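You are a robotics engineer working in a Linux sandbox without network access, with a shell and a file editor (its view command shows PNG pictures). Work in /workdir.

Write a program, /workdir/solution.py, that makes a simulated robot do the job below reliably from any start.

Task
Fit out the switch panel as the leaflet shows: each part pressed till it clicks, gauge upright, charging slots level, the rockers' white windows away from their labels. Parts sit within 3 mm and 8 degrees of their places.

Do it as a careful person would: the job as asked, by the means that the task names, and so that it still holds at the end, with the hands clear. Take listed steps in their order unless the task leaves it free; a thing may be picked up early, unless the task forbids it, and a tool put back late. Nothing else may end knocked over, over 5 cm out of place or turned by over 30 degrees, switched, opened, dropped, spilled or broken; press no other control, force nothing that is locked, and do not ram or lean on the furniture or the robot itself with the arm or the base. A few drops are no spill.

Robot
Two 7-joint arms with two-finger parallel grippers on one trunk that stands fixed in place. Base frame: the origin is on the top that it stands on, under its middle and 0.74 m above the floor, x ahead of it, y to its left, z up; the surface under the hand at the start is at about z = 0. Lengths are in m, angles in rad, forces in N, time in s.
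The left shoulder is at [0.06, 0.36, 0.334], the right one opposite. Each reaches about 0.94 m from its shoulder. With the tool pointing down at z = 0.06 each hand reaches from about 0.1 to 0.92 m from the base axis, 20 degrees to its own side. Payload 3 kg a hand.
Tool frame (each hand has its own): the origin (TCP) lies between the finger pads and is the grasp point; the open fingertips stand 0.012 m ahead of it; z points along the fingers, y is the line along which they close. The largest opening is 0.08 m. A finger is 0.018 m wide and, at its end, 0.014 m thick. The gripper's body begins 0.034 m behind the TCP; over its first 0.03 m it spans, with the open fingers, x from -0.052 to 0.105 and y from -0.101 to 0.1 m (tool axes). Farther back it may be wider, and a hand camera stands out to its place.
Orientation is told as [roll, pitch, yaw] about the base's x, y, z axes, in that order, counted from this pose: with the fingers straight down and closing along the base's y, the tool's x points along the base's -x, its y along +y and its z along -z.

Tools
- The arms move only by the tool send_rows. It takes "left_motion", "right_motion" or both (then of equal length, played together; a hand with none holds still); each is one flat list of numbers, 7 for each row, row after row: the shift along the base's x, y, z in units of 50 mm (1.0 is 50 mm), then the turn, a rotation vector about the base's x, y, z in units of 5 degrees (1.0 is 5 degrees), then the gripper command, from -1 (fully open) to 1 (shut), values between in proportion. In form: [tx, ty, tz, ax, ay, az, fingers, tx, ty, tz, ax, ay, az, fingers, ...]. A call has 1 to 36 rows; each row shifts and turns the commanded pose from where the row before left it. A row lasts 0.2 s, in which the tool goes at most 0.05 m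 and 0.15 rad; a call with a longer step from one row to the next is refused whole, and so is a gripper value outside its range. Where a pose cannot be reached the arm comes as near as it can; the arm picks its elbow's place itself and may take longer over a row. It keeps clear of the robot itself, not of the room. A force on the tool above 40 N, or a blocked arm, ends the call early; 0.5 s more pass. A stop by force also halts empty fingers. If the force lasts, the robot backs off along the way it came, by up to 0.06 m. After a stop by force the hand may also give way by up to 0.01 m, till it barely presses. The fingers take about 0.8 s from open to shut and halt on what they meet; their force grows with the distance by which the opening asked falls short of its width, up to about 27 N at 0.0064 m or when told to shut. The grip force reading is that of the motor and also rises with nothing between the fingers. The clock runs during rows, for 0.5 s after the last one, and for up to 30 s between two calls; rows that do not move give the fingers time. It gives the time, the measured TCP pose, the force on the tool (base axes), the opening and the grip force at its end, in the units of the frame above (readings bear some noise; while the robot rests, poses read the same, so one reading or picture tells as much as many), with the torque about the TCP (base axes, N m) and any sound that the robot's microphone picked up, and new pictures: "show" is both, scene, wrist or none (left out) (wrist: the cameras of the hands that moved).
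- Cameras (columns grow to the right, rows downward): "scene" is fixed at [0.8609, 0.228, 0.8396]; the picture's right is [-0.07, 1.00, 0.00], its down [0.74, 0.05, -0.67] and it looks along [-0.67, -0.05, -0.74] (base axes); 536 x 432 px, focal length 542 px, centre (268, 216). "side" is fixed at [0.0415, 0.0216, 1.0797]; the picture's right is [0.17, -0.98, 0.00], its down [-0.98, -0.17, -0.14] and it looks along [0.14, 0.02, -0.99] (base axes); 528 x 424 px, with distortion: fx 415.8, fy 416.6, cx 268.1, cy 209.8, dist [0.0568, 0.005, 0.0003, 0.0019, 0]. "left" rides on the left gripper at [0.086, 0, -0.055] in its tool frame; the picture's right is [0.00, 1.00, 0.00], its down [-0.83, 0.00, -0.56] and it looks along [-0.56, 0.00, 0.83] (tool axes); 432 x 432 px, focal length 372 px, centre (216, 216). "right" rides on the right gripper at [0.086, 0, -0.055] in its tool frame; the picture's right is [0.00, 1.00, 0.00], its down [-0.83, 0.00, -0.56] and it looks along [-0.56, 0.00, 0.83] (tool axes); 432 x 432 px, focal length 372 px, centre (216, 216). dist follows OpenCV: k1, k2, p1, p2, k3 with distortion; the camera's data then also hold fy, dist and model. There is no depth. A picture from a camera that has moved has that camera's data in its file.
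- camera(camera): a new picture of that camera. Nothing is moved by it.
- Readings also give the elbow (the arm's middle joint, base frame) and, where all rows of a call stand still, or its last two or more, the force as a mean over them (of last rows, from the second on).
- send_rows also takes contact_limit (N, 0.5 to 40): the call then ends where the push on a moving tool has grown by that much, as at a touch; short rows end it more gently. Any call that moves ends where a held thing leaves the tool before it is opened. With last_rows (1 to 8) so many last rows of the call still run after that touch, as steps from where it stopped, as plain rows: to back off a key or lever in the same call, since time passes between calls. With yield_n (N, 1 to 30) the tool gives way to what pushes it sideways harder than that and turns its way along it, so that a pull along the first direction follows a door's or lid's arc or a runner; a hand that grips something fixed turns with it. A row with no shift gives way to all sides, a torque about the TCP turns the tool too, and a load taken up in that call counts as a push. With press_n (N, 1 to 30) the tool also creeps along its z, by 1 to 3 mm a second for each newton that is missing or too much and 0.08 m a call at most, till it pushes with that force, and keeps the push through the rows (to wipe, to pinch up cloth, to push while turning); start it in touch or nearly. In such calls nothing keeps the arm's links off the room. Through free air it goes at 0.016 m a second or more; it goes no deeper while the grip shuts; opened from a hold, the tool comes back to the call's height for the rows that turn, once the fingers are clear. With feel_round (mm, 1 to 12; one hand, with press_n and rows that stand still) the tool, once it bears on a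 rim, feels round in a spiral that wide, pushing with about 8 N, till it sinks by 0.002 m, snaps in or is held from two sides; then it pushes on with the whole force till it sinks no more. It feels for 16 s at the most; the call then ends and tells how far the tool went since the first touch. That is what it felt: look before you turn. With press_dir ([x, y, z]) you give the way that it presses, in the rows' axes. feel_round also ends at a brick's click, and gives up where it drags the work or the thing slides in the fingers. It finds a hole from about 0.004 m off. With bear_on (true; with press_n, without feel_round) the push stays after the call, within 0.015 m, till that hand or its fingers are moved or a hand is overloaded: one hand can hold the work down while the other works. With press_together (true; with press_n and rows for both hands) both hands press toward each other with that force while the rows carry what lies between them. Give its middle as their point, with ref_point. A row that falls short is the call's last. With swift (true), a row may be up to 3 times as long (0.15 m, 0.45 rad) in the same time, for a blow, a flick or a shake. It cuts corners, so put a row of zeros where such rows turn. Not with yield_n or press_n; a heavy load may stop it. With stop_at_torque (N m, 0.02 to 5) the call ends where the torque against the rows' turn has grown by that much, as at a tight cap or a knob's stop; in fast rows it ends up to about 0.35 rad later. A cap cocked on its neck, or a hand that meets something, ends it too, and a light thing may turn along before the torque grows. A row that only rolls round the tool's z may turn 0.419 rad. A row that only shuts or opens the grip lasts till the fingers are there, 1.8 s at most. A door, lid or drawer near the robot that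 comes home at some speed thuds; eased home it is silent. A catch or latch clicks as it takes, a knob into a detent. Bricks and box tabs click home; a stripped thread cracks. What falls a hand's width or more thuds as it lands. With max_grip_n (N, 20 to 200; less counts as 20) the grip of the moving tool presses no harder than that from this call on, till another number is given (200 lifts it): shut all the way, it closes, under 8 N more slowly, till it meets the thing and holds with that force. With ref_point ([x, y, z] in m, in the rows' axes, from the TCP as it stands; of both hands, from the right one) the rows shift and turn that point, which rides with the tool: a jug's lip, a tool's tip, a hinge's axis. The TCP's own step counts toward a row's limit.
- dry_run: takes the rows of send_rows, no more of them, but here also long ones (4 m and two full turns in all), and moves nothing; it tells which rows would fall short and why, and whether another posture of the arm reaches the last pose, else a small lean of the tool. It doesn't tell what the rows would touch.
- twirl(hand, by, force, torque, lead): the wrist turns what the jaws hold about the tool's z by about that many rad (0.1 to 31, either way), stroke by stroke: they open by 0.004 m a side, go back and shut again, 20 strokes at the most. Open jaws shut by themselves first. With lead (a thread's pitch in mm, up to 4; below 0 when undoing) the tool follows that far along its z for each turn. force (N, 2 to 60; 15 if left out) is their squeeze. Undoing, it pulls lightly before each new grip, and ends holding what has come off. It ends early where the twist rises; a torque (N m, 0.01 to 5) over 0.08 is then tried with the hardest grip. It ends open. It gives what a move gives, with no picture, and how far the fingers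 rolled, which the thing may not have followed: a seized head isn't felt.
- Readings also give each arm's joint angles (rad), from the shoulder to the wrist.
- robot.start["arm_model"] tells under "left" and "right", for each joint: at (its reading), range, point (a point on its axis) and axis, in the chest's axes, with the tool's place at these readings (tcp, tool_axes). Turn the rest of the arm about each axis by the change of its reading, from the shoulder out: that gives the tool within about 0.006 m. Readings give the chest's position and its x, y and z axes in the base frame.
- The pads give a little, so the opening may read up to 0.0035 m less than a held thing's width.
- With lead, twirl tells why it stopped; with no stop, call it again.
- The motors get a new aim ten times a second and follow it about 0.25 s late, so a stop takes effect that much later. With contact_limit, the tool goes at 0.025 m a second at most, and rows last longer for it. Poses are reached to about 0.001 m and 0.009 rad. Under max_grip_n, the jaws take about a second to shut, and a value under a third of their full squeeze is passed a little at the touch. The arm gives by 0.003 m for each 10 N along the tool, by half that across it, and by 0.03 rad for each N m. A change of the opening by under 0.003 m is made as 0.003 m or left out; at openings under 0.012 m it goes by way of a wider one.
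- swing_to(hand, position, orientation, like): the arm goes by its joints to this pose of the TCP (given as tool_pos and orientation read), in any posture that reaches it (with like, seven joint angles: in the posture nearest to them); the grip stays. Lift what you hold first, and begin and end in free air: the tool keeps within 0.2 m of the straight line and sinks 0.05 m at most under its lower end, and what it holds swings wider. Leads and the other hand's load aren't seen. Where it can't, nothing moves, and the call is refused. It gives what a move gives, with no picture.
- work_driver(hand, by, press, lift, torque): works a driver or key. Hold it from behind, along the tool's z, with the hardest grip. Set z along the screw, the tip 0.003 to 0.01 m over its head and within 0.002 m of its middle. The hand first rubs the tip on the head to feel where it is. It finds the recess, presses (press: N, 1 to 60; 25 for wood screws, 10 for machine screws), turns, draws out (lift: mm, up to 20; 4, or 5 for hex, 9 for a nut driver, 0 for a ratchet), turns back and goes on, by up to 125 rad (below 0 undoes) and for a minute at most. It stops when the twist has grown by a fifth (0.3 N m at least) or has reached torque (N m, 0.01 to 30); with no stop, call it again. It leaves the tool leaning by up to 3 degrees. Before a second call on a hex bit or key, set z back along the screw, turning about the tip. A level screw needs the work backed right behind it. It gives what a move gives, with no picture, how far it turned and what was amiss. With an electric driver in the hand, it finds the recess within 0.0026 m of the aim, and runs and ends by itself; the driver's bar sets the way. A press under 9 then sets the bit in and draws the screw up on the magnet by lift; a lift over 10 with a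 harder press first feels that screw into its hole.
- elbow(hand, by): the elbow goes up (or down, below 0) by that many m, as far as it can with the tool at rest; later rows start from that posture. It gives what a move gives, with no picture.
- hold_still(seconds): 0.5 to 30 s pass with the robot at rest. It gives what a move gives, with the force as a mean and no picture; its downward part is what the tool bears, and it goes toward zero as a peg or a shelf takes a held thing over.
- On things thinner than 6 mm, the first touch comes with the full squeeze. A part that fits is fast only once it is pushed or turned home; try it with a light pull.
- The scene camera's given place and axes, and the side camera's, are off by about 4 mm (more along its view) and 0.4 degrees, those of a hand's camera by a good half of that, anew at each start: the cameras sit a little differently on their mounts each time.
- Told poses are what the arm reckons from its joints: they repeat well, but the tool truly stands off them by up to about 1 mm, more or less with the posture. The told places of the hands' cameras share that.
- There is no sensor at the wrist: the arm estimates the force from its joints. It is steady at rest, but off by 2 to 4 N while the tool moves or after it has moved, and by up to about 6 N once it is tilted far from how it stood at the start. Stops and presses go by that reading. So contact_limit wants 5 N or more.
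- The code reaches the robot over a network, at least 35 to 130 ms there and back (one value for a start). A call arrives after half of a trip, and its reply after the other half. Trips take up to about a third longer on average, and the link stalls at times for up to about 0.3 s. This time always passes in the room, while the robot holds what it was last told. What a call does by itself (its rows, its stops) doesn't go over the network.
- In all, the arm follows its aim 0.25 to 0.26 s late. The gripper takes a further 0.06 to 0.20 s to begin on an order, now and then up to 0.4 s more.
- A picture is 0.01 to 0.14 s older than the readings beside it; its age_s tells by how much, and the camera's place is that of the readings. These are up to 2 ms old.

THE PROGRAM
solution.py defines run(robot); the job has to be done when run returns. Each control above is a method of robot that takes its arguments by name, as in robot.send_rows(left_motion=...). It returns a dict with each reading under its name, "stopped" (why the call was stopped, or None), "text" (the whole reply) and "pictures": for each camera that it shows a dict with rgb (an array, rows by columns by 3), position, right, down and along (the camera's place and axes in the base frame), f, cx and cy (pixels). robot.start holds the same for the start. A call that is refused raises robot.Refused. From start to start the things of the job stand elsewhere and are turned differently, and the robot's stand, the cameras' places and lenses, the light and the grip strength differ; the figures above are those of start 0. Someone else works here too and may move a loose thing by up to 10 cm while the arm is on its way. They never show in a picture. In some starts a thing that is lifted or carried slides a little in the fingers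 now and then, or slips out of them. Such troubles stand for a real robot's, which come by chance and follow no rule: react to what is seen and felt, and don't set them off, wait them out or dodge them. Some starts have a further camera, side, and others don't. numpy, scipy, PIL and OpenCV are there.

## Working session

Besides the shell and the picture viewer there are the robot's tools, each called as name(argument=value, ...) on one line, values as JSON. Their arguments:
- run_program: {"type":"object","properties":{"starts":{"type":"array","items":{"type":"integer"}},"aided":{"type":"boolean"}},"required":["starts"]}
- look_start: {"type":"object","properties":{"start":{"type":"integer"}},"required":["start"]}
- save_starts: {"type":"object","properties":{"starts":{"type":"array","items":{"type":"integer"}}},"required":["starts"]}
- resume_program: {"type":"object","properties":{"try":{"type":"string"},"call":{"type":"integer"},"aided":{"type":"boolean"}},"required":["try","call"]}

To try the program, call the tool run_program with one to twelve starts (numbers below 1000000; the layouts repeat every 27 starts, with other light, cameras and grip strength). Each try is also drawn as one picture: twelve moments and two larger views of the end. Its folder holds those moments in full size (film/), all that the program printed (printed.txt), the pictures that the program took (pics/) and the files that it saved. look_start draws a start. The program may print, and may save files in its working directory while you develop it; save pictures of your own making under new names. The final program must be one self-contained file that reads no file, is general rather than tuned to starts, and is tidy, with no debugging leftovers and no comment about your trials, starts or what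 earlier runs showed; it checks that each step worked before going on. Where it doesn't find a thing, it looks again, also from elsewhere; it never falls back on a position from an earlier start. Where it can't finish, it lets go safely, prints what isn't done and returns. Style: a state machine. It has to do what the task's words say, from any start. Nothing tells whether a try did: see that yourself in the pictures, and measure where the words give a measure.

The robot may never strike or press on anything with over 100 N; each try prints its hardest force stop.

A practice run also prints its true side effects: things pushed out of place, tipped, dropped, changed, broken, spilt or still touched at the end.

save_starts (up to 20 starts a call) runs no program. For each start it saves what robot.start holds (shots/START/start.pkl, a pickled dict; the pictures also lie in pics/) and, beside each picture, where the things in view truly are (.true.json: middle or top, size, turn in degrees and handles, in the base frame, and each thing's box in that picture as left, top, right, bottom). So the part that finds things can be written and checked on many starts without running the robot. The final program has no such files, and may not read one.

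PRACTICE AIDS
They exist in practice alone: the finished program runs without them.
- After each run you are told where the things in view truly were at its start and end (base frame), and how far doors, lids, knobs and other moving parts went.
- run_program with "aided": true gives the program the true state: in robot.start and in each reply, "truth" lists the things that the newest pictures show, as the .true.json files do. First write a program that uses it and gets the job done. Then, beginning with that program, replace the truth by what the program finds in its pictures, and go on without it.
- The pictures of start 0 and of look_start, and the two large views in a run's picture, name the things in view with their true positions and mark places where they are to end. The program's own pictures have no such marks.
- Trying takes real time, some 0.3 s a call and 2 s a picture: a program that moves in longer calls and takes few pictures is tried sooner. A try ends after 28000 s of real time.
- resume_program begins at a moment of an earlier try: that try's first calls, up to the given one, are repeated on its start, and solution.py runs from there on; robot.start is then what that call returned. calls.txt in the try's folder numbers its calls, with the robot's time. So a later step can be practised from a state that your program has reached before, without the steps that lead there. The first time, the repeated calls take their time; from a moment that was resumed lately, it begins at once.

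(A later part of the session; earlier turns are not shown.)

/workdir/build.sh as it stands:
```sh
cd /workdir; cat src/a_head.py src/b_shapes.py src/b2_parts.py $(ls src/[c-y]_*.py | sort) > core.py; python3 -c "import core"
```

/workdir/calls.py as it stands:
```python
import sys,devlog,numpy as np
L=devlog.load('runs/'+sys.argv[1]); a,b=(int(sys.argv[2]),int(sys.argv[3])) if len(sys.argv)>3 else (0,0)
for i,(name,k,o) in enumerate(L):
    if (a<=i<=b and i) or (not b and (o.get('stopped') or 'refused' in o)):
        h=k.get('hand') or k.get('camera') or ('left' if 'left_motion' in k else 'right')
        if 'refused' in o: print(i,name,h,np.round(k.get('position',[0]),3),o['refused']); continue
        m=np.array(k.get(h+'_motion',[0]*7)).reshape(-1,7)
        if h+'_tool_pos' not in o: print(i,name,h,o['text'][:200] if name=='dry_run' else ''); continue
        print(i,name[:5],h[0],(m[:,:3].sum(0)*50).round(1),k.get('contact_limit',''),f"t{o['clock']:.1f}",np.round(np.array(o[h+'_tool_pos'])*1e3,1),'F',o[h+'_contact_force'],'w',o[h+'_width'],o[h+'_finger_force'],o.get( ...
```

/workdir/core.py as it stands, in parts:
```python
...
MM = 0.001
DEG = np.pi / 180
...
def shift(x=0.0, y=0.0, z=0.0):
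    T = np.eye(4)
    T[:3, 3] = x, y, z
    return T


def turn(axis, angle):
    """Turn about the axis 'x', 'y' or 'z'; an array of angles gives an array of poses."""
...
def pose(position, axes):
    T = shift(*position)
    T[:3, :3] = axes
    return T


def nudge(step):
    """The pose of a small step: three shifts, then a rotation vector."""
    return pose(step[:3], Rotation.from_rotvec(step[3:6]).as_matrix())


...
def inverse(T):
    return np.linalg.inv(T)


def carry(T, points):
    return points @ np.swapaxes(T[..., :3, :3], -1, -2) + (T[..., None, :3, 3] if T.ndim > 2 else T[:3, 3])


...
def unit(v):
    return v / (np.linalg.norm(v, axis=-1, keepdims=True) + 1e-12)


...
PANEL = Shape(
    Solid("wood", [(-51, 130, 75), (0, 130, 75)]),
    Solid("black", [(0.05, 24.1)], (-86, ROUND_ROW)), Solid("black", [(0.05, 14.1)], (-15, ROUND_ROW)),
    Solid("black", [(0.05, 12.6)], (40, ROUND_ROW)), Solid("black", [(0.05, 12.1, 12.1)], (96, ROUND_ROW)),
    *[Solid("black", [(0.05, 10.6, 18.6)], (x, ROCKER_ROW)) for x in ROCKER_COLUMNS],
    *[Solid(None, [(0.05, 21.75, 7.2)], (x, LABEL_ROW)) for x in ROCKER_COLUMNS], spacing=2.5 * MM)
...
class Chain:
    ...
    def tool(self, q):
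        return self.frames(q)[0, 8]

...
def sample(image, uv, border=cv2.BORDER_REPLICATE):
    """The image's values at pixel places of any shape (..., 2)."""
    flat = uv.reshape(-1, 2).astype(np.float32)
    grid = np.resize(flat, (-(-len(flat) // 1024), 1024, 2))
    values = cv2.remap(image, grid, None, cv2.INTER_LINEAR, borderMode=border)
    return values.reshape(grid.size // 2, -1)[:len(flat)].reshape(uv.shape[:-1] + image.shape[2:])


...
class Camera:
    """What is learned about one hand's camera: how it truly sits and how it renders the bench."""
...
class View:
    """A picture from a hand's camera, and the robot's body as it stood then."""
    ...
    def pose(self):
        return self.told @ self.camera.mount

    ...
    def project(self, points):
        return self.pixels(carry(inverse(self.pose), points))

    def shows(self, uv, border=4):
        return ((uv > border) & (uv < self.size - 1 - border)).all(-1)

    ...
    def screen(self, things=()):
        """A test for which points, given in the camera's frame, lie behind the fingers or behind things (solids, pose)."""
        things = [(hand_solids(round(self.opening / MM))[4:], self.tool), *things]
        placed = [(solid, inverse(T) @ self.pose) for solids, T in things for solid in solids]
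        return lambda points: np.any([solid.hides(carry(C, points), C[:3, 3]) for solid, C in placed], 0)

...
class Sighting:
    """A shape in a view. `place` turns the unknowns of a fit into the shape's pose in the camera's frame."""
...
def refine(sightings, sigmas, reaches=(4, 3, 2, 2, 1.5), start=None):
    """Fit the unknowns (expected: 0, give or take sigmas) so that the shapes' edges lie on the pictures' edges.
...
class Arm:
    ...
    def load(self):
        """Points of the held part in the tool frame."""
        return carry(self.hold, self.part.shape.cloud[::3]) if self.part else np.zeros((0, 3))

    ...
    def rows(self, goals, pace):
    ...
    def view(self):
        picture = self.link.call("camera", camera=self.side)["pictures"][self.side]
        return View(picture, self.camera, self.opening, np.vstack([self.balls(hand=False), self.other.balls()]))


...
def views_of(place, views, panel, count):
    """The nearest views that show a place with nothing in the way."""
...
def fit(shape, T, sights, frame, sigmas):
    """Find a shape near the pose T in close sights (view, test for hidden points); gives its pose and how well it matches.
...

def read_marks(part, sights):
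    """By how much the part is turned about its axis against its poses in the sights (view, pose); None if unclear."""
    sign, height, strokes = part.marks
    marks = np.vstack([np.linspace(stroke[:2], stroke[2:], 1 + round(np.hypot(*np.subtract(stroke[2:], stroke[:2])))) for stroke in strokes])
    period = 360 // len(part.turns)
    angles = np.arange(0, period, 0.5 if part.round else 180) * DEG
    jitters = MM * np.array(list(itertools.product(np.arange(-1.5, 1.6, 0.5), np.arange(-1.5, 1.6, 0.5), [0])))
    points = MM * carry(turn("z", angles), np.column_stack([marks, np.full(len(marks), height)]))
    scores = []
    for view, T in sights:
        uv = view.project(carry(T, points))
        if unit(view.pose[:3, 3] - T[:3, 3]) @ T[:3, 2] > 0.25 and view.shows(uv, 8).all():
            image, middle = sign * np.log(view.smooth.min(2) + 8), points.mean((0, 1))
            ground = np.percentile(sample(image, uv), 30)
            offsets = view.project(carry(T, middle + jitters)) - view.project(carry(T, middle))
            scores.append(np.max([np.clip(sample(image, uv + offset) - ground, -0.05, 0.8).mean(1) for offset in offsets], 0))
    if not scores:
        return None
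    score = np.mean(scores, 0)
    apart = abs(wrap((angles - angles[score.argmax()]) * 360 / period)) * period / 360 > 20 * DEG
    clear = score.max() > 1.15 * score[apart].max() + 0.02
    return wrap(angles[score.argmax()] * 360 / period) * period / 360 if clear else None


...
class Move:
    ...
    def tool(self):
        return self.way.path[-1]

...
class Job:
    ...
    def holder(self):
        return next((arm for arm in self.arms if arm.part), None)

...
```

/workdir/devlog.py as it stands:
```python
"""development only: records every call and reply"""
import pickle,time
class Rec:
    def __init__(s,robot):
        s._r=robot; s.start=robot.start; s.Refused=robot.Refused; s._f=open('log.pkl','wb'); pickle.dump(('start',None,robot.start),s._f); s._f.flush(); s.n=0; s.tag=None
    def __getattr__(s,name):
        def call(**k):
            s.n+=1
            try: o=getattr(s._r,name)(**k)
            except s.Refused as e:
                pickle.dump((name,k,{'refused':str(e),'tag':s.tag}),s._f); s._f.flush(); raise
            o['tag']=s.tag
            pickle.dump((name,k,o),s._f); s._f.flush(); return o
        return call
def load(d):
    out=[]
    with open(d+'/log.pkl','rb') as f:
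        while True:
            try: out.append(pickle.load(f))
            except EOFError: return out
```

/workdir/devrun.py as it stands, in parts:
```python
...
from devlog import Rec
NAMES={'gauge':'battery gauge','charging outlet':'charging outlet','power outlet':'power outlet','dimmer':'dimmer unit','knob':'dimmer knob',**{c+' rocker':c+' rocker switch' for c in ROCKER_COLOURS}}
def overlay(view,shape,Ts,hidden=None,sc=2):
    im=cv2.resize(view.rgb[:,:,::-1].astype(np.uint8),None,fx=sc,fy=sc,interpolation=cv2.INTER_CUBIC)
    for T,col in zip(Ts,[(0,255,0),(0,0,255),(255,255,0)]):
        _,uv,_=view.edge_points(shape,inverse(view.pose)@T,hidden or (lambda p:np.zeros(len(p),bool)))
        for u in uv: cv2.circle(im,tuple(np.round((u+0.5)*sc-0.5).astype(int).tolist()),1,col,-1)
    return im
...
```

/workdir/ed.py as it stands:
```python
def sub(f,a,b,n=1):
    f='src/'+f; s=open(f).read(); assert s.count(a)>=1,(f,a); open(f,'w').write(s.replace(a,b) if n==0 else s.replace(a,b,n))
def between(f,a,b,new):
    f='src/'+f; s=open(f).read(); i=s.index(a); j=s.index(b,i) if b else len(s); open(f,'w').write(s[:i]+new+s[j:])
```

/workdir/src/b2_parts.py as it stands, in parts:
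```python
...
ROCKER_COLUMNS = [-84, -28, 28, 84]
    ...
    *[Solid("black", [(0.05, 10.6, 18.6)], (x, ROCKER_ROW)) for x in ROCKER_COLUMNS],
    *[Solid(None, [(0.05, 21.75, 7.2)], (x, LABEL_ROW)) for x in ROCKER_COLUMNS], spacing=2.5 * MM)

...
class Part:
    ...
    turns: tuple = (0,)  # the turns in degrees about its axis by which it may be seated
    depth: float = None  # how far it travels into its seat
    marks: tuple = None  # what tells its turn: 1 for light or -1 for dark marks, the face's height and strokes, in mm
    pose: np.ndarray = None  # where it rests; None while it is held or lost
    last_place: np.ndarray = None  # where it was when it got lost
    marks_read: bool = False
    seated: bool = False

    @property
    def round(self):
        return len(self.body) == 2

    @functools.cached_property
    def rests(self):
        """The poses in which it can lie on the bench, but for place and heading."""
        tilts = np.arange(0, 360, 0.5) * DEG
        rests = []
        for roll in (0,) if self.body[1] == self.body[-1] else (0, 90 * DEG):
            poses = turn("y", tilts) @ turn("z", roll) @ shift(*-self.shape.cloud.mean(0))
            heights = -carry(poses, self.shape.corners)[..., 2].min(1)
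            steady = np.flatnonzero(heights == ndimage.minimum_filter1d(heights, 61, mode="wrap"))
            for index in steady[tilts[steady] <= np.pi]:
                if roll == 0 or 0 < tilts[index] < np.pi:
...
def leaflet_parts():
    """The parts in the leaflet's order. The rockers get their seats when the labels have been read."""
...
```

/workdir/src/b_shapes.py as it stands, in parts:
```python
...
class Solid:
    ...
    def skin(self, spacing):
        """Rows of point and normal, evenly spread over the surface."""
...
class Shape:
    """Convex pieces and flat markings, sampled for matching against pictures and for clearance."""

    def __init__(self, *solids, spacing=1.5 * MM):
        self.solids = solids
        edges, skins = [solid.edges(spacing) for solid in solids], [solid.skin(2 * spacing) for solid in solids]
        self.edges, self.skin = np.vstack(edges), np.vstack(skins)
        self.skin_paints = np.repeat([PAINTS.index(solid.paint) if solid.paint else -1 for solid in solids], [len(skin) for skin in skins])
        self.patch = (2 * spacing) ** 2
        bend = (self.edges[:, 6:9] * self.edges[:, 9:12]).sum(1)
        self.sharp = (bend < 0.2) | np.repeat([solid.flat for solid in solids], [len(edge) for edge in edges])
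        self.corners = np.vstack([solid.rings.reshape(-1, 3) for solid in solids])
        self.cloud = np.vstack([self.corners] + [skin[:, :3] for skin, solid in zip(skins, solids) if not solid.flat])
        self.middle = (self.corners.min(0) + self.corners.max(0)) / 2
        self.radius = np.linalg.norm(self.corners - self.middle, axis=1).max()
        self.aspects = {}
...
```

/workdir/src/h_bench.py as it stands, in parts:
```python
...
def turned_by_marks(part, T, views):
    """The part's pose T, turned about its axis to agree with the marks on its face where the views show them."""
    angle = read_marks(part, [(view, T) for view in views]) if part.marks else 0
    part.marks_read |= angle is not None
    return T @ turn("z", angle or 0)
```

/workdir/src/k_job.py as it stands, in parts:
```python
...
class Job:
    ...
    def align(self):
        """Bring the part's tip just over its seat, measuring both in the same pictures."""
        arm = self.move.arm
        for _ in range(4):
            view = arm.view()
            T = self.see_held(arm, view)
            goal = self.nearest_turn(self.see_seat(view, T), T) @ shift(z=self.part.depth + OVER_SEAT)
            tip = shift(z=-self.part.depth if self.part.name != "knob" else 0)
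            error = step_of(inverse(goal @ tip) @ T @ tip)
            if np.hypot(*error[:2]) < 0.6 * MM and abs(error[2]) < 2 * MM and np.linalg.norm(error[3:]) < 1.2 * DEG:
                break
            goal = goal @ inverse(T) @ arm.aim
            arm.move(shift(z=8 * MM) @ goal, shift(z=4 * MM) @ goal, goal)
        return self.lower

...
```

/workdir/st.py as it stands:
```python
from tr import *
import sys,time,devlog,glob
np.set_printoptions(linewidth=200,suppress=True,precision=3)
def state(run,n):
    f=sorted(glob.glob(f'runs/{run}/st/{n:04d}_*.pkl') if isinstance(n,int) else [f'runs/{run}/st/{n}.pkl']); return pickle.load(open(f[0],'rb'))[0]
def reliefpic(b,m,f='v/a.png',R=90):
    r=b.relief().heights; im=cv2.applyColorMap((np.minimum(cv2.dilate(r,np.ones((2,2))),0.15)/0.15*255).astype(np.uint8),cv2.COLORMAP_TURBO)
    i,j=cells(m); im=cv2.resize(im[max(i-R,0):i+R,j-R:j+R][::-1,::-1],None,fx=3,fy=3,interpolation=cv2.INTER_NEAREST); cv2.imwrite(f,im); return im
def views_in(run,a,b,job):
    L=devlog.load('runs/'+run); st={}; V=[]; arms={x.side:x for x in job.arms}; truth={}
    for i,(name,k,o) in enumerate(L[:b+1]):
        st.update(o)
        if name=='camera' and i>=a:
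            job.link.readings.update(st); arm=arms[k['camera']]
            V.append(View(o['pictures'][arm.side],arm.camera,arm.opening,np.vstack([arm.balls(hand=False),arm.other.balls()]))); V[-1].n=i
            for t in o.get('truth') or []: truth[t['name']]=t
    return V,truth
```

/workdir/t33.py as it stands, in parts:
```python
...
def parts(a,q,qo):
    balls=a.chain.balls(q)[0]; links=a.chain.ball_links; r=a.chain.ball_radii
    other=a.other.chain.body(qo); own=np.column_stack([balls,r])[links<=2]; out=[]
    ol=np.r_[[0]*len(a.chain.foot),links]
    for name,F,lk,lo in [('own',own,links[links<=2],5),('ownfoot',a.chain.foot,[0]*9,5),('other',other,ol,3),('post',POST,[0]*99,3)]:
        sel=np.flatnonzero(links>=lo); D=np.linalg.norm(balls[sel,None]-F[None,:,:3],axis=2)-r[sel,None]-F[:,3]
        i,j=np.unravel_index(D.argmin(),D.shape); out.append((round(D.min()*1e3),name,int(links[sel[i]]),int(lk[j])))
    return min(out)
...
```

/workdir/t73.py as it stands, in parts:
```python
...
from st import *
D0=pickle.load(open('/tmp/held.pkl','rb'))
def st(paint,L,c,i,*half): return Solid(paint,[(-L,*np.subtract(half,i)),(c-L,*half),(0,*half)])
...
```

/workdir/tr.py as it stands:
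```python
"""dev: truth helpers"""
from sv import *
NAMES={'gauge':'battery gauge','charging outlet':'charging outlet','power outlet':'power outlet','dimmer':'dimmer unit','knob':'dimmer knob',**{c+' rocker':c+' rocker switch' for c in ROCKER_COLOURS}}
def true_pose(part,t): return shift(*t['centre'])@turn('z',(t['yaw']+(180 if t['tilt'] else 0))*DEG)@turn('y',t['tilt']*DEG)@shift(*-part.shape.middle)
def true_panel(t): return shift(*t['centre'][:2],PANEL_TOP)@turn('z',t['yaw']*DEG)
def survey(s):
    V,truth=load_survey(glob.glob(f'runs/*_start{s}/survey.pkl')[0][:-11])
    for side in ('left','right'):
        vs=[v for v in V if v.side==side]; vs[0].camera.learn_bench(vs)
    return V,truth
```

```bash
cd /workdir; export OPENBLAS_NUM_THREADS=1; cat > t75.py <<'E'
from st import *
L=devlog.load('runs/028_start35'); ims=[]
for n in (256,354,377,402,418,419,421,422,435,439):
    name,k,o=L[n]
    if name!='camera': print(n,name); continue
    p=o['pictures'][k['camera']]; v=View(p,Camera(),0.05); t=next((t for t in o['truth'] if t['name']=='dimmer knob'),None)
    if not t: continue
    c=np.array(t['centre']); uv=v.project(c); r=int(372*0.024/np.linalg.norm(c-v.pose[:3,3]))
    im=cv2.getRectSubPix(v.rgb[:,:,::-1].copy(),(2*r,2*r),tuple(map(float,uv))); im=cv2.resize(np.uint8(255*(im/255)**0.5),(320,320),interpolation=cv2.INTER_CUBIC)
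    cv2.putText(im,f"{n} t{t['tilt']}",(5,20),0,0.7,(0,0,255),2); ims.append(im)
while len(ims)%5: ims.append(ims[0]*0)
cv2.imwrite('v/a.png',np.vstack([np.hstack(ims[i:i+5]) for i in range(0,len(ims),5)]))
E
python t75.py
```

```text
421 send_rows
```

View /workdir/v/a.png

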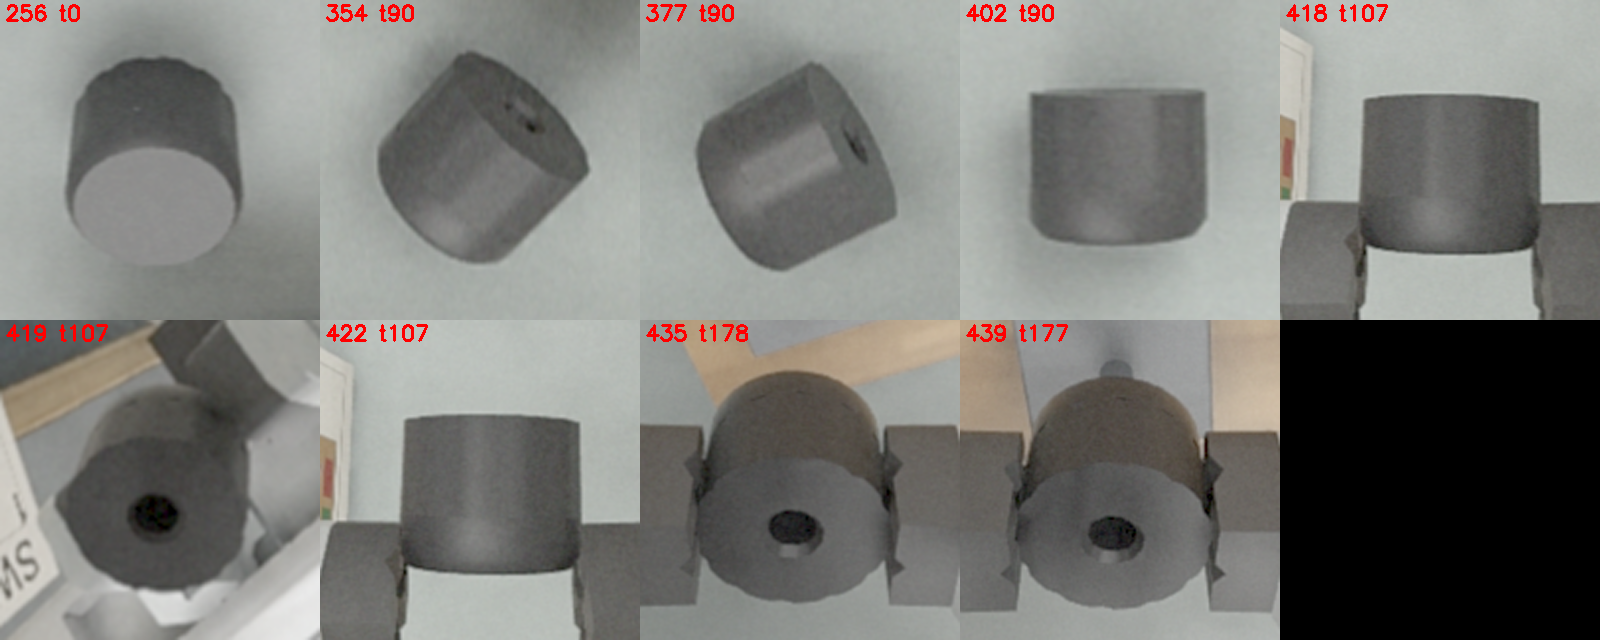

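```bash
cd /workdir; export OPENBLAS_NUM_THREADS=1; for r in 028_start30 028_start32 028_start44; do grep -A2 " check \[\(dimmer\|charging\|power\)" runs/$r/trace.txt | grep -v "^--" | cut -c1-150; done; ls runs/028_start30/fit | grep check_dim; python - <<'E'
import cv2,numpy as np,glob
f=glob.glob('runs/028_start30/fit/*check_dim.jpg')[0]
a=cv2.imread(f); b=cv2.imread(f.replace('_dim','_pan'))
cv2.imwrite('v/a.png',np.hstack([a,b]))
E
```

```text
171 t=257/368 check [charging outlet]
      fit panel m 1.00 moved [0.  0.1 0.6] [-0.2 -0.2  0. ] truth-err [0.2 0.9 0.3] tilt 0/0 yaw -90/-90.0
      fit chargi m 0.80 moved [ 0.6  0.8 -1.1] [0. 0. 0.] truth-err [ 1.   0.5 -0.9] tilt 0/0 yaw 90/-90.0
261 t=445/642 check [power outlet]
      fit panel m 0.89 moved [-0.1  0.4  0.8] [-0.1  0.   0.1] truth-err [0.3 1.1 0.4] tilt 0/0 yaw -90/-90.0
      fit power  m 0.85 moved [ 0.3 -0.1 -0.8] [ 0.1 -0.4  0.1] truth-err [-0.6 -0.1 -0.7] tilt 0/0 yaw 75/-69.0
329 t=544/748 check [dimmer]
      fit panel m 0.67 moved [-1.5  0.1  0.1] [-0.1 -0.1  0.8] truth-err [-0.3  3.9 -0.4] tilt 0/0 yaw -89/-89.0
      fit dimmer m 0.99 moved [ 1.9  0.1 -2.5] [ 0.2  1.  -0.3] truth-err [-0.   2.4 -2.7] tilt 1/0 yaw -90/90.0
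134 t=203/284 check [charging outlet]
      fit panel m 1.00 moved [-0.3 -0.3  0.4] [-0.1  0.1  0.1] truth-err [-1.  -0.4 -0.1] tilt 0/0 yaw -1/-1.0
      fit chargi m 0.80 moved [ 0.8  0.5 -1.3] [0.2 0.5 0. ] truth-err [-0.7  0.3 -1.4] tilt 1/0 yaw -1/180.0
209 t=302/404 check [power outlet]
      fit panel m 0.99 moved [ 0.3 -0.1  0.7] [-0.2 -0.  -0.1] truth-err [ 0.1 -0.7  0.4] tilt 0/0 yaw -1/-1.0
      fit power  m 0.89 moved [-0.5 -0.  -0.9] [0.2 0.3 0.1] truth-err [-1.1  0.  -0.8] tilt 0/0 yaw -0/180.0
300 t=424/547 check [dimmer]
      fit panel m 1.00 moved [-0.2  0.4 -0.2] [-0.   0.2  0.1] truth-err [-0.2 -1.  -0.3] tilt 0/0 yaw -0/-1.0
      fit dimmer m 0.83 moved [ 0.6 -0.  -0.5] [ 0.1 -0.2 -0.1] truth-err [ 0.8 -0.7 -0.9] tilt 0/0 yaw 179/-1.0
132 t=204/265 check [charging outlet]
      fit panel m 1.00 moved [0.  0.  0.2] [-0.1 -0.   0. ] truth-err [-0.3 -0.6 -0.2] tilt 0/0 yaw -90/-90.0
      fit chargi m 0.85 moved [ 0.4 -0.1 -0.6] [0.4 0.3 0.2] truth-err [-0.4 -1.  -0.8] tilt 0/0 yaw -90/-90.0
191 t=293/377 check [power outlet]
      fit panel m 0.96 moved [-0.5 -0.3  0.6] [-0.2  0.1  0. ] truth-err [-0.5  0.2  0.3] tilt 0/0 yaw -90/-90.0
      fit power  m 0.86 moved [-0.7 -0.1 -1. ] [ 0.1  0.4 -0. ] truth-err [-0.5  1.  -1.1] tilt 0/0 yaw -90/92.0
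331 t=519/601 check [dimmer]
      fit panel m 1.00 moved [-0.3 -0.6  0.5] [-0.1  0.2 -0.1] truth-err [-1.3  1.1  0.4] tilt 0/0 yaw -90/-90.0
      fit dimmer m 0.83 moved [-0.4  0.1  0.6] [0.  0.  0.1] truth-err [-1.3  1.3  0.8] tilt 0/0 yaw -90/90.0
0330_check_dim.jpg
```

View /workdir/v/a.png

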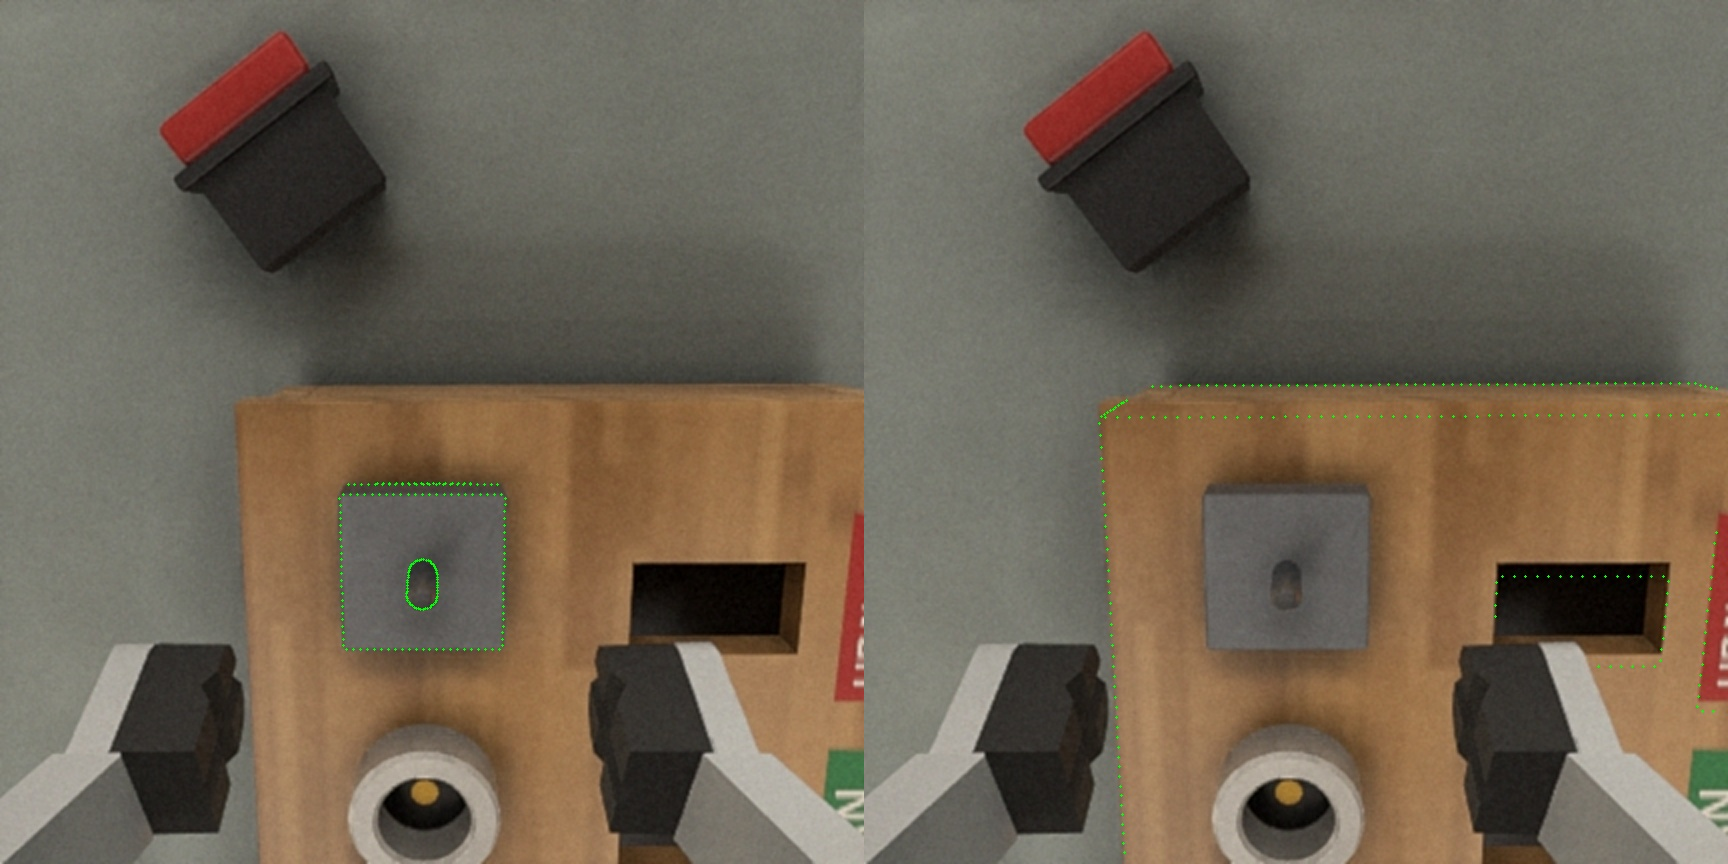

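```bash
cd /workdir; export OPENBLAS_NUM_THREADS=1; cat > t76.py <<'E'
from st import *
import devrun
ims=[]
for run in ('028_start32','028_start35'):
    T=[l.split() for l in open(f'runs/{run}/trace.txt') if l[:1].isdigit()]; n=int(T[2][0]); job=state(run,f'{n:04d}_choose'); V,_=views_in(run,1,n,job); P=job.bench.panel
    def sc(v,ax):
        e=carry(inverse(P),v.pose[:3,3]); return abs(unit(e)[ax])*v.shows(v.project(carry(P,PANEL.solids[0].rings.reshape(-1,3)))).all()
    for ax in (0,1):
        v=max(V,key=lambda v:sc(v,ax)); uv=v.project(P[:3,3]-[0,0,0.02]); im=devrun.overlay(v,PANEL,[P],None,3)
        ims.append(cv2.getRectSubPix(im,(780,560),tuple(map(float,uv*3))))
cv2.imwrite('v/a.png',np.vstack([np.hstack(ims[:2]),np.hstack(ims[2:])]))
E
python t76.py
```

```text
(no output)
```

View /workdir/v/a.png

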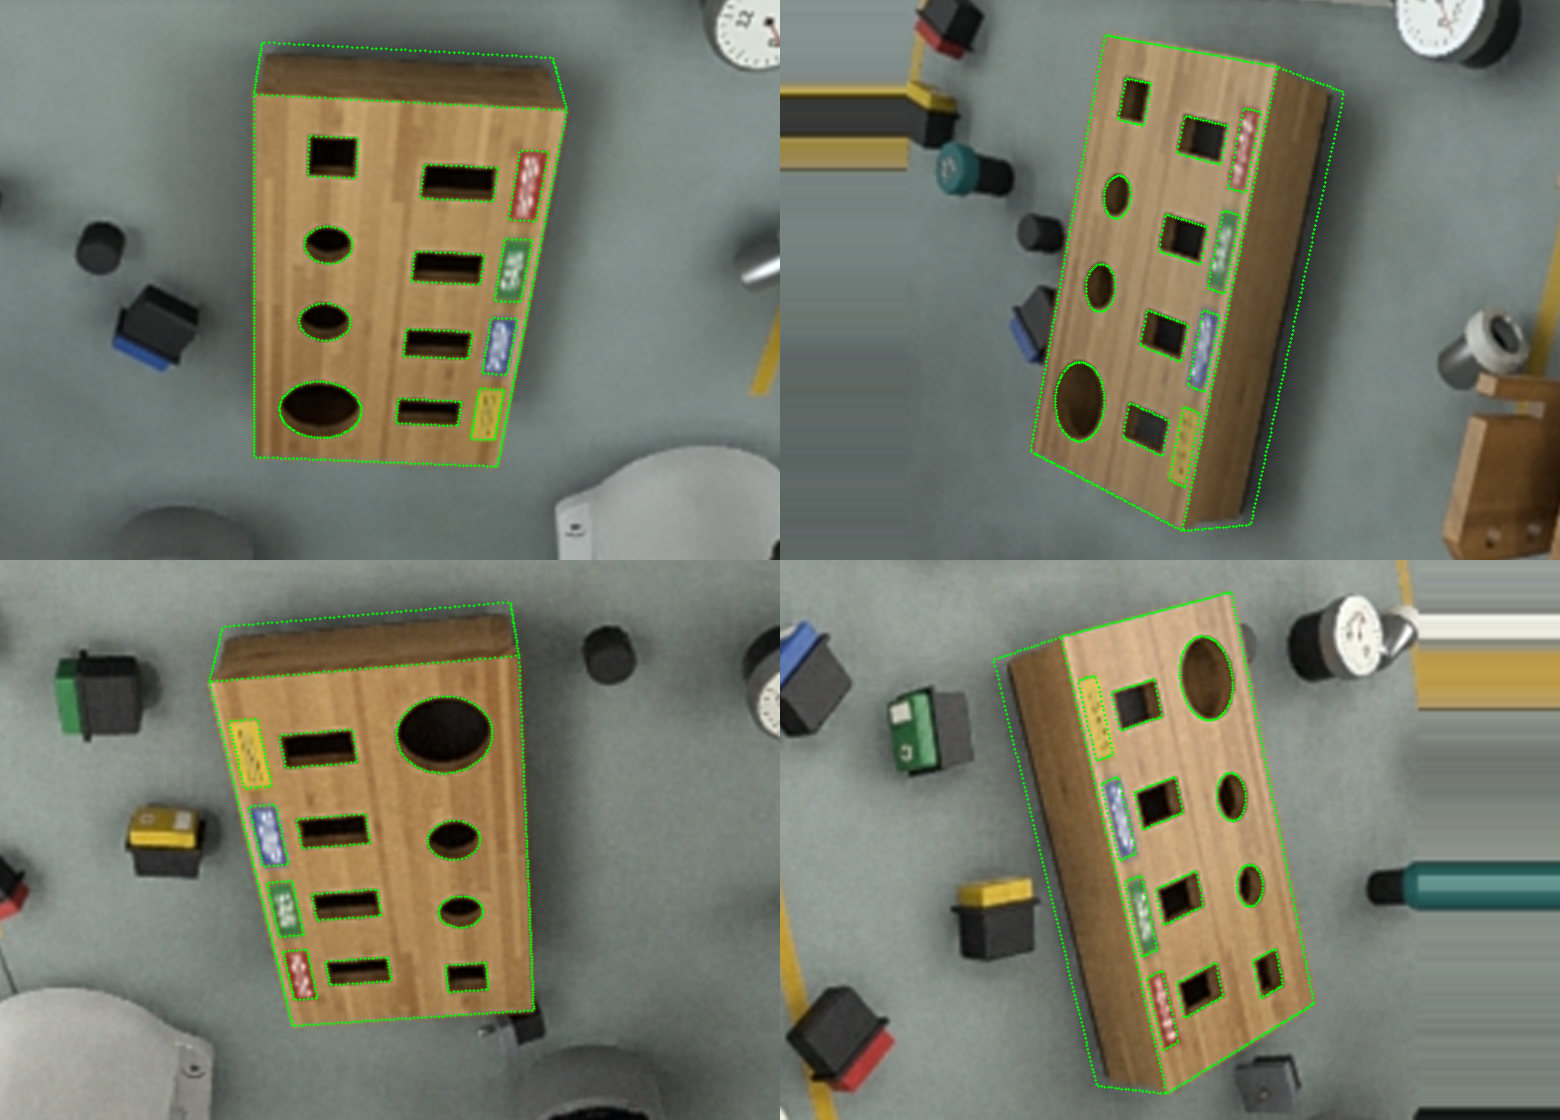

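```bash
cd /workdir; export OPENBLAS_NUM_THREADS=1; cat > /tmp/e.py <<'E'
from ed import *
sub('b_shapes.py','''    """Convex pieces and flat markings, sampled for matching against pictures and for clearance."""

    def __init__(self, *solids, spacing=1.5 * MM):
        self.solids = solids
        edges, skins = [solid.edges(spacing) for solid in solids], [solid.skin(2 * spacing) for solid in solids]
''','''    """Convex pieces and flat markings, sampled for matching against pictures and for clearance."""

    def __init__(self, *solids, spacing=1.5 * MM, lowest_edge=-np.inf):
        self.solids = solids
        edges, skins = [solid.edges(spacing) for solid in solids], [solid.skin(2 * spacing) for solid in solids]
        edges = [rows[rows[:, 2] > lowest_edge] for rows in edges]
''')
sub('b2_parts.py','for x in ROCKER_COLUMNS], spacing=2.5 * MM)','for x in ROCKER_COLUMNS], spacing=2.5 * MM, lowest_edge=-MM)')
E
python /tmp/e.py; sh build.sh; cat > t77.py <<'E'
"""bore contrast at both ends of the knob"""
from st import *
knob=leaflet_parts()[4]
def dark(T,z,v):
    ang=turn('z',np.arange(0,360,20)*DEG)[:,:3,0]; c=np.array([0,0,z])
    ring=sample(v.smooth.mean(2),v.project(carry(T,c+8*MM*ang))); core=sample(v.smooth.mean(2),v.project(carry(T,np.vstack([c+r*MM*ang for r in(0.5,1.5,2.5)]))))
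    return np.log((np.percentile(ring,30)+5)/(np.percentile(core,15)+5))
def report(tag,T,v):
    for z,s in (0,-1),(20*MM,1):
        c=carry(T,np.array([0,0,z])); d=v.pose[:3,3]-c; f=s*unit(d)@T[:3,2]
        if f>0.15 and v.shows(v.project(c),12): out.append((tag,'top' if s>0 else 'bot',round(f,2),round(np.linalg.norm(d),2),round(dark(T,z,v),2)))
out=[]
for d in pickle.load(open('/tmp/held.pkl','rb')):
    if d['part']=='knob': v=d['view']; v.smooth=cv2.GaussianBlur(np.float32(v.rgb),(0,0),0.7); report(d['kind'],d['T'],v)
print('close, right way up',np.sort([o[-1] for o in out])); out=[]
for run in ('028_start32','028_start35','028_start30','028_start44'):
    T=[l.split() for l in open(f'runs/{run}/trace.txt') if l[:1].isdigit()]; n=int(T[2][0]); job=state(run,f'{n:04d}_choose'); V,_=views_in(run,1,n,job); P=job.bench.parts[4].pose
    for v in views_of(P[:3,3]-[0,0,0.02],V,job.bench.panel,8): report('s',P,v)
print('survey',np.sort([o[-1] for o in out])); out=[]
run='028_start35'; job=state(run,'0347_choose'); V,_=views_in(run,263,347,job); P=job.bench.parts[4].pose
for v in views_of(P[:3,3]-[0,0,0.02],V,job.bench.panel,12): report('s',P,v)
for n,a in ((354,'0354_pick'),(377,'0377_pick'),(402,'0402_pick')):
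    job=state(run,a); V,_=views_in(run,n,n,job); report(n,job.part.pose,V[0])
for n,a in ((435,'0438_align'),(492,'0495_align')):
    job=state(run,a); V,_=views_in(run,n,n,job); report(n,V[0].tool@job.holder.hold,V[0])
for a,b in ((360,'0372_choose'),(383,'0397_choose')):
    job=state(run,b); V,_=views_in(run,a,int(b[:4]),job)
    for v in V: report(v.n,job.part.pose,v)
for o in out: print(*o)
E
python t77.py
```

```text
close, right way up [-0.14 -0.13 -0.09 -0.08 -0.08 -0.07 -0.07 -0.06 -0.06 -0.05 -0.05 -0.04 -0.03 -0.03 -0.03 -0.02 -0.02 -0.02 -0.02 -0.02 -0.02 -0.02 -0.02 -0.01 -0.01  0.   -0.   -0.   -0.    0.01  0.01  0.01  0.04]
survey [-0.03 -0.02 -0.02 -0.02 -0.01 -0.01 -0.01 -0.01 -0.01 -0.01 -0.01 -0.   -0.   -0.    0.    0.    0.    0.   -0.   -0.   -0.   -0.    0.01  0.01  0.01  0.01  0.01  0.02  0.02  0.03  0.03]
s bot 0.45 0.44 0.05
s bot 0.43 0.44 0.01
s bot 0.18 0.44 0.09
s bot 0.15 0.44 0.09
s bot 0.23 0.51 0.14
s top 0.19 0.44 0.09
s top 0.15 0.44 0.07
s top 0.43 0.44 0.05
s top 0.45 0.44 0.1
s top 0.27 0.54 0.02
s top 0.23 0.56 0.08
354 bot 0.34 0.16 0.24
377 top 0.23 0.15 0.48
435 top 0.63 0.11 0.08
492 top 0.65 0.11 1.03
369 top 0.31 0.16 0.46
371 top 0.24 0.21 0.36
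394 top 0.19 0.15 0.34
```

```bash
cd /workdir; export OPENBLAS_NUM_THREADS=1; grep -n "turned_by_marks" src/*.py | cut -c1-120; cat > /tmp/e.py <<'E'
from ed import *
sub('g_find.py','def read_marks(part, sights):','''def bore_shows(T, view):
    """How clearly a view shows a dark bore in the underside of a part at T: above 0 if it does, below 0 if it should but does not."""
    facing = unit(T[:3, 3] - view.pose[:3, 3]) @ T[:3, 2]
    if facing < 0.15 or not view.shows(view.project(T[:3, 3]), 12):
        return 0
    circle = MM * turn("z", np.arange(0, 360, 30) * DEG)[:, :3, 0]
    middles = np.vstack([np.zeros(3), 1.7 * circle, 3.4 * circle])[:, None]
    inside, outside = (sample(view.smooth, view.project(carry(T, middles + radius * circle))).mean(2) + 5 for radius in (1.3, 6))
    return facing * (np.log(np.percentile(outside, 20, axis=1) / inside.mean(1)).max().clip(0, 0.6) - 0.17)


def right_end_up(part, T, views):
    """The pose T of a part with a bore, or that pose turned end for end: whichever agrees better with the views."""
    def merit(T):
        sightings = [Sighting(view, part.shape, lambda x, view=view: inverse(view.pose) @ T @ nudge(x), view.screen()) for view in views]
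        x, shares = refine(sightings, [1.5 * MM] * 3 + [0.03] * 3)
        return shares.mean() + 2 * np.mean([bore_shows(T @ nudge(x), view) for view in views])

    return max(T, T @ shift(*2 * part.shape.middle) @ turn("x", np.pi), key=merit)


def read_marks(part, sights):''')
E
python /tmp/e.py; sh build.sh; cat > t77.py <<'E'
"""which end of the knob is up"""
from st import *
import core
knob=leaflet_parts()[4]
def merits(T,views):
    r=[]
    for U in (T,T@shift(*2*knob.shape.middle)@turn('x',np.pi)):
        x,sh=refine([Sighting(v,knob.shape,lambda x,v=v:inverse(v.pose)@U@nudge(x),v.screen()) for v in views],[1.5*MM]*3+[0.03]*3)
        r+=[sh.mean(),2*np.mean([bore_shows(U@nudge(x),v) for v in views])]
    return np.round([r[0]-r[2],r[1]-r[3]],2)
out=[]
for d in pickle.load(open('/tmp/held.pkl','rb')):
    if d['part']=='knob': v=d['view']; v.smooth=cv2.GaussianBlur(np.float32(v.rgb),(0,0),0.7); out.append(merits(d['T'],[v]))
print('close, right way up',np.array(out).T); out=[]
for run in ('028_start32','028_start35','028_start30','028_start44','028_start31','028_start43'):
    T=[l.split() for l in open(f'runs/{run}/trace.txt') if l[:1].isdigit()]; n=int(T[2][0]); job=state(run,f'{n:04d}_choose'); V,_=views_in(run,1,n,job); P=job.bench.parts[4].pose
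    print(run,P[2,2].round(),merits(P,views_of(P[:3,3]-[0,0,0.02],V,job.bench.panel,8)))
run='028_start35'; job=state(run,'0347_choose'); V,_=views_in(run,263,347,job); P=job.bench.parts[4].pose
print('lying survey',merits(P,views_of(P[:3,3]-[0,0,0.02],V,job.bench.panel,8)))
for n,a in ((354,'0354_pick'),(377,'0377_pick'),(402,'0402_pick')):
    job=state(run,a); V,_=views_in(run,n,n,job); print(n,merits(job.part.pose,V))
for n,a in ((435,'0438_align'),(492,'0495_align')):
    job=state(run,a); V,_=views_in(run,n,n,job); print(n,merits(V[0].tool@job.holder.hold,V))
for a,b in ((360,'0372_choose'),(383,'0397_choose')):
    job=state(run,b); V,_=views_in(run,a,int(b[:4]),job); print(a,merits(job.part.pose,V))
job=state(run,'0417_hand_over'); V,_=views_in(run,418,419,job); g=job.holder; T=g.pose@g.hold
T,m=fit(knob.shape,T,[(v,v.screen()) for v in V],g.pose,[3.5 * MM, 1.2 * MM, 3.5 * MM, 0.02, 0.1, 0.02]); print('hand over',merits(T,V))
E
python t77.py
```

```text
src/h_bench.py:86:            part.pose = turned_by_marks(part, part.pose, views_of(part.pose[:3, 3] - [0, 0, 0.02], vie
src/h_bench.py:94:        part.pose = turned_by_marks(part, T, views) if match > 0.36 else None
src/h_bench.py:108:def turned_by_marks(part, T, views):
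src/k_job.py:93:        T = turned_by_marks(self.part, T, views)
src/k_job.py:169:        part.pose = turned_by_marks(part, T, [view])
src/k_job.py:320:        T = turned_by_marks(part, T, [view])
close, right way up [[0.18 0.41 0.21 0.18 0.23 0.19 0.08 0.18 0.6  0.17 0.17 0.25 0.15 0.18 0.18 0.18 0.35 0.18 0.22 0.18 0.2  0.18 0.18 0.34 0.18 0.17 0.4  0.27 0.18 0.   0.17 0.28 0.18]
 [0.28 0.15 0.25 0.29 0.23 0.29 0.34 0.28 0.17 0.26 0.29 0.27 0.31 0.3  0.27 0.27 0.19 0.26 0.22 0.27 0.19 0.27 0.27 0.18 0.26 0.27 0.19 0.18 0.26 0.33 0.26 0.19 0.26]]
028_start32 1.0 [0.11 0.29]
028_start35 1.0 [0.12 0.28]
028_start30 1.0 [0.09 0.27]
028_start44 1.0 [0.12 0.29]
028_start31 1.0 [0.11 0.29]
028_start43 1.0 [0.06 0.26]
lying survey [0.04 0.02]
354 [0.18 0.14]
377 [-0.12 -0.2 ]
402 [-0.06  0.  ]
435 [ 0.54 -0.54]
492 [ 0.12 -0.59]
360 [-0.1 -0.2]
383 [-0.05 -0.06]
hand over [-0.01 -0.37]
```

```bash
cd /workdir; export OPENBLAS_NUM_THREADS=1; cat > /tmp/e.py <<'E'
from ed import *
sub('g_find.py','''        x, shares = refine(sightings, [1.5 * MM] * 3 + [0.03] * 3)
        return shares.mean() + 2 * np.mean''','''        x, shares = refine(sightings, [2.5 * MM] * 3 + [0.03] * 3, (6, 4, 3, 2, 2, 1.5))
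        return shares.mean() + 5 * np.mean''')
between('h_bench.py','def turned_by_marks(',None,'''def turned_by_marks(part, T, views):
    """The part's pose T, turned to agree with the marks on its face, or with its bore, where the views show them."""
    if views and not part.has_stem:
        T = right_end_up(part, T, views)
    angle = read_marks(part, [(view, T) for view in views]) if part.marks else 0
    part.marks_read |= angle is not None
    return T @ turn("z", angle or 0)


''')
sub('b2_parts.py','''    @functools.cached_property
    def rests(self):''','''    @property
    def has_stem(self):
        """Whether it goes into a hole; if not, it has a bore that goes onto a shaft."""
        return self.shape.corners[:, 2].min() < 0

    @functools.cached_property
    def rests(self):''')
sub('k_job.py','shift(z=-self.part.depth if self.part.name != "knob" else 0)','shift(z=-self.part.depth * self.part.has_stem)')
E
python /tmp/e.py; sh build.sh; sed -i 's/\[1.5\*MM\]\*3+\[0.03\]\*3)/[2.5*MM]*3+[0.03]*3,(6,4,3,2,2,1.5))/; s/,2\*np.mean/,5*np.mean/' t77.py; python t77.py; echo /workdir/runs/028_start35/st/0434_sight.pkl > resume.txt
```

```text
close, right way up [[0.18 0.41 0.18 0.17 0.22 0.18 0.1  0.16 0.25 0.17 0.16 0.23 0.15 0.18 0.18 0.18 0.39 0.18 0.22 0.2  0.23 0.18 0.18 0.13 0.18 0.17 0.42 0.33 0.18 0.   0.17 0.28 0.18]
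 [0.69 0.32 0.61 0.73 0.59 0.72 0.84 0.69 0.39 0.65 0.73 0.67 0.77 0.74 0.67 0.68 0.4  0.66 0.56 0.67 0.45 0.67 0.68 0.47 0.66 0.69 0.39 0.45 0.64 0.83 0.65 0.48 0.66]]
028_start32 1.0 [0.1  0.72]
028_start35 1.0 [0.12 0.71]
028_start30 1.0 [0.09 0.68]
028_start44 1.0 [0.12 0.73]
028_start31 1.0 [0.12 0.73]
028_start43 1.0 [0.06 0.66]
lying survey [0.05 0.05]
354 [0.17 0.35]
377 [-0.12 -0.51]
402 [-0.06  0.  ]
435 [ 0.01 -1.43]
492 [ 0.1  -1.49]
360 [-0.1  -0.51]
383 [-0.07 -0.16]
hand over [-0.01 -0.92]
```

resume_program(try="028_start35", call=434, aided=true)

```text
start 35: the program ran to its end; ended at 1261 s after 300 calls; force stops 0; side effects: none; picture: runs/029_start35/film.png
truly, at the start (base frame, m): switch panel middle [0.277, 0.127, 0.026], turned -177.0 degrees; battery gauge middle [0.368, -0.089, 0.02], turned 114.0 degrees; charging outlet middle [0.185, -0.126, 0.021], turned -161.0 degrees; power outlet middle [0.36, -0.167, 0.015], turned 120.0 degrees; dimmer unit middle [0.097, 0.059, 0.016], turned -81.0 degrees; dimmer knob middle [0.38, 0.007, 0.01], turned -71.0 degrees; yellow rocker switch middle [0.265, 0.259, 0.012], turned 173.0 degrees; blue rocker switch middle [0.411, 0.352, 0.012], turned -147.0 degrees; green rocker switch middle [0.372, 0.276, 0.012], turned -96.0 degrees; red rocker switch middle [0.235, 0.378, 0.012], turned 26.0 degrees; leaflet middle [0.573, 0.049, 0.133], turned -87.0 degrees; red hose tail middle [0.381, 0.54, 0.031], turned -90.0 degrees; yellow hose tail middle [0.327, 0.54, 0.031], turned -90.0 degrees; strainer bowl middle [0.3, 0.455, 0.028], turned -90.0 degrees; hose tail holder middle [0.3, 0.54, 0.01], turned -90.0 degrees; strainer screen middle [0.22, 0.455, 0.026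], turned -90.0 degrees
truly, at the end (base frame, m): switch panel middle [0.277, 0.127, 0.026], turned -177.0 degrees; battery gauge middle [0.365, 0.095, 0.043], turned -177.0 degrees; charging outlet middle [0.294, 0.091, 0.042], turned -177.0 degrees; power outlet middle [0.239, 0.089, 0.042], turned 3.0 degrees; dimmer unit middle [0.183, 0.087, 0.051], turned 93.0 degrees; dimmer knob middle [-0.082, -0.243, 0.013], turned 105.0 degrees; yellow rocker switch middle [0.265, 0.259, 0.012], turned 173.0 degrees; blue rocker switch middle [0.411, 0.352, 0.012], turned -147.0 degrees; green rocker switch middle [0.372, 0.276, 0.012], turned -96.0 degrees; red rocker switch middle [0.235, 0.378, 0.012], turned 26.0 degrees; strainer screen middle [0.22, 0.455, 0.026], turned -90.0 degrees; strainer bowl middle [0.3, 0.455, 0.028], turned -90.0 degrees; leaflet middle [0.573, 0.049, 0.133], turned -87.0 degrees; hose tail holder middle [0.3, 0.54, 0.01], turned -90.0 degrees
truly, parts that move: multimeter dial turns from 0 (shut) to 120 (open) degrees: -0 at the start, -0 to -0 on the way, -0 at the end; crimper pump lever turns from 0 (shut) to 40 (open) degrees: -0 at the start, -0 to -0 on the way, -0 at the end
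Setback: the knob cannot be seated as it is held.
Setback: the knob slipped out of the left hand.
Setback: the knob is not in sight.
Setback: the knob is not where it was.
Setback: the knob is not where it was.
```

```bash
cd /workdir; export OPENBLAS_NUM_THREADS=1; cut -c1-160 runs/029_start35/trace.txt | head -50; python calls.py 029_start35 | head
```

```text
434 t=719/0 sight [knob]
      fit knob m 0.80 moved [-2.7 -0.3 -2.2] [-0.4  1.6 -0.1] truth-err [-0.7 -1.1  0.9] tilt 2/178 yaw 122/66.0
      fit panel m 0.99 moved [-0.1  1.3  0.4] [-0.3  0.1 -0.1] truth-err [-0.7 -0.5  0.4] tilt 0/0 yaw -178/-177.0
   !! the knob cannot be seated as it is held
435 t=719/1 recover [knob]
436 t=721/3 decide [knob]
436 t=721/3 lay_down [knob]
450 t=750/42 choose [knob]
450 t=750/55 approach [knob] left body 14.9
458 t=779/72 inspect [knob]
      fit knob m 1.00 moved [-0.5  0.1  0. ] [-0. -0. -0.] truth-err [-1.1  0.4  0. ] tilt 180/180 yaw 168/-116.0
459 t=779/74 pick [knob] left body 14.9
465 t=788/80 decide [knob]
465 t=788/81 hold_out [knob] right head 2.3
   !! the knob slipped out of the left hand
466 t=792/85 recover [knob]
466 t=792/85 survey [knob]
550 t=916/191 choose [knob]
   !! the knob is not in sight
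550 t=916/191 recover [knob]
550 t=916/191 survey [knob]
631 t=1051/291 choose [knob]
631 t=1051/299 approach [knob] right body 22.6
638 t=1089/318 inspect [knob]
      fit knob m 0.33 moved [-6.4  7.2 -0. ] [-0.  -0.  -1.7] truth-err [434.2 404.4  50.9] tilt 90/88 yaw -1/105.0
   !! the knob is not where it was
639 t=1089/319 recover [knob]
640 t=1091/319 survey [knob]
724 t=1218/419 choose [knob]
724 t=1218/437 approach [knob] right body 19.0
732 t=1259/457 inspect [knob]
      fit knob m 0.41 moved [ 1.4 -1.9 -0. ] [-0.   0.  -1.1] truth-err [273.8 398.7  50.9] tilt 90/88 yaw -175/105.0
   !! the knob is not where it was
733 t=1259/457 recover [knob]
734 t=1261/458 survey [knob]
10 send_ r [  0.    0.  -19.5] 7 t744.9 [338.3 -70.7  20.7] F [1.0, -0.7, -0.4] w 0.0253 26.9  stopped in row 1 (right hand): the force on the tool changed by as muc
32 swing l [0 0 0]  t791.7 [415.3 -31.  309.2] F [-2.1, -0.7, -0.2] w 0.0 18.3 thud, thud stopped (left hand): the held thing left the tool; the commanded pose 
```

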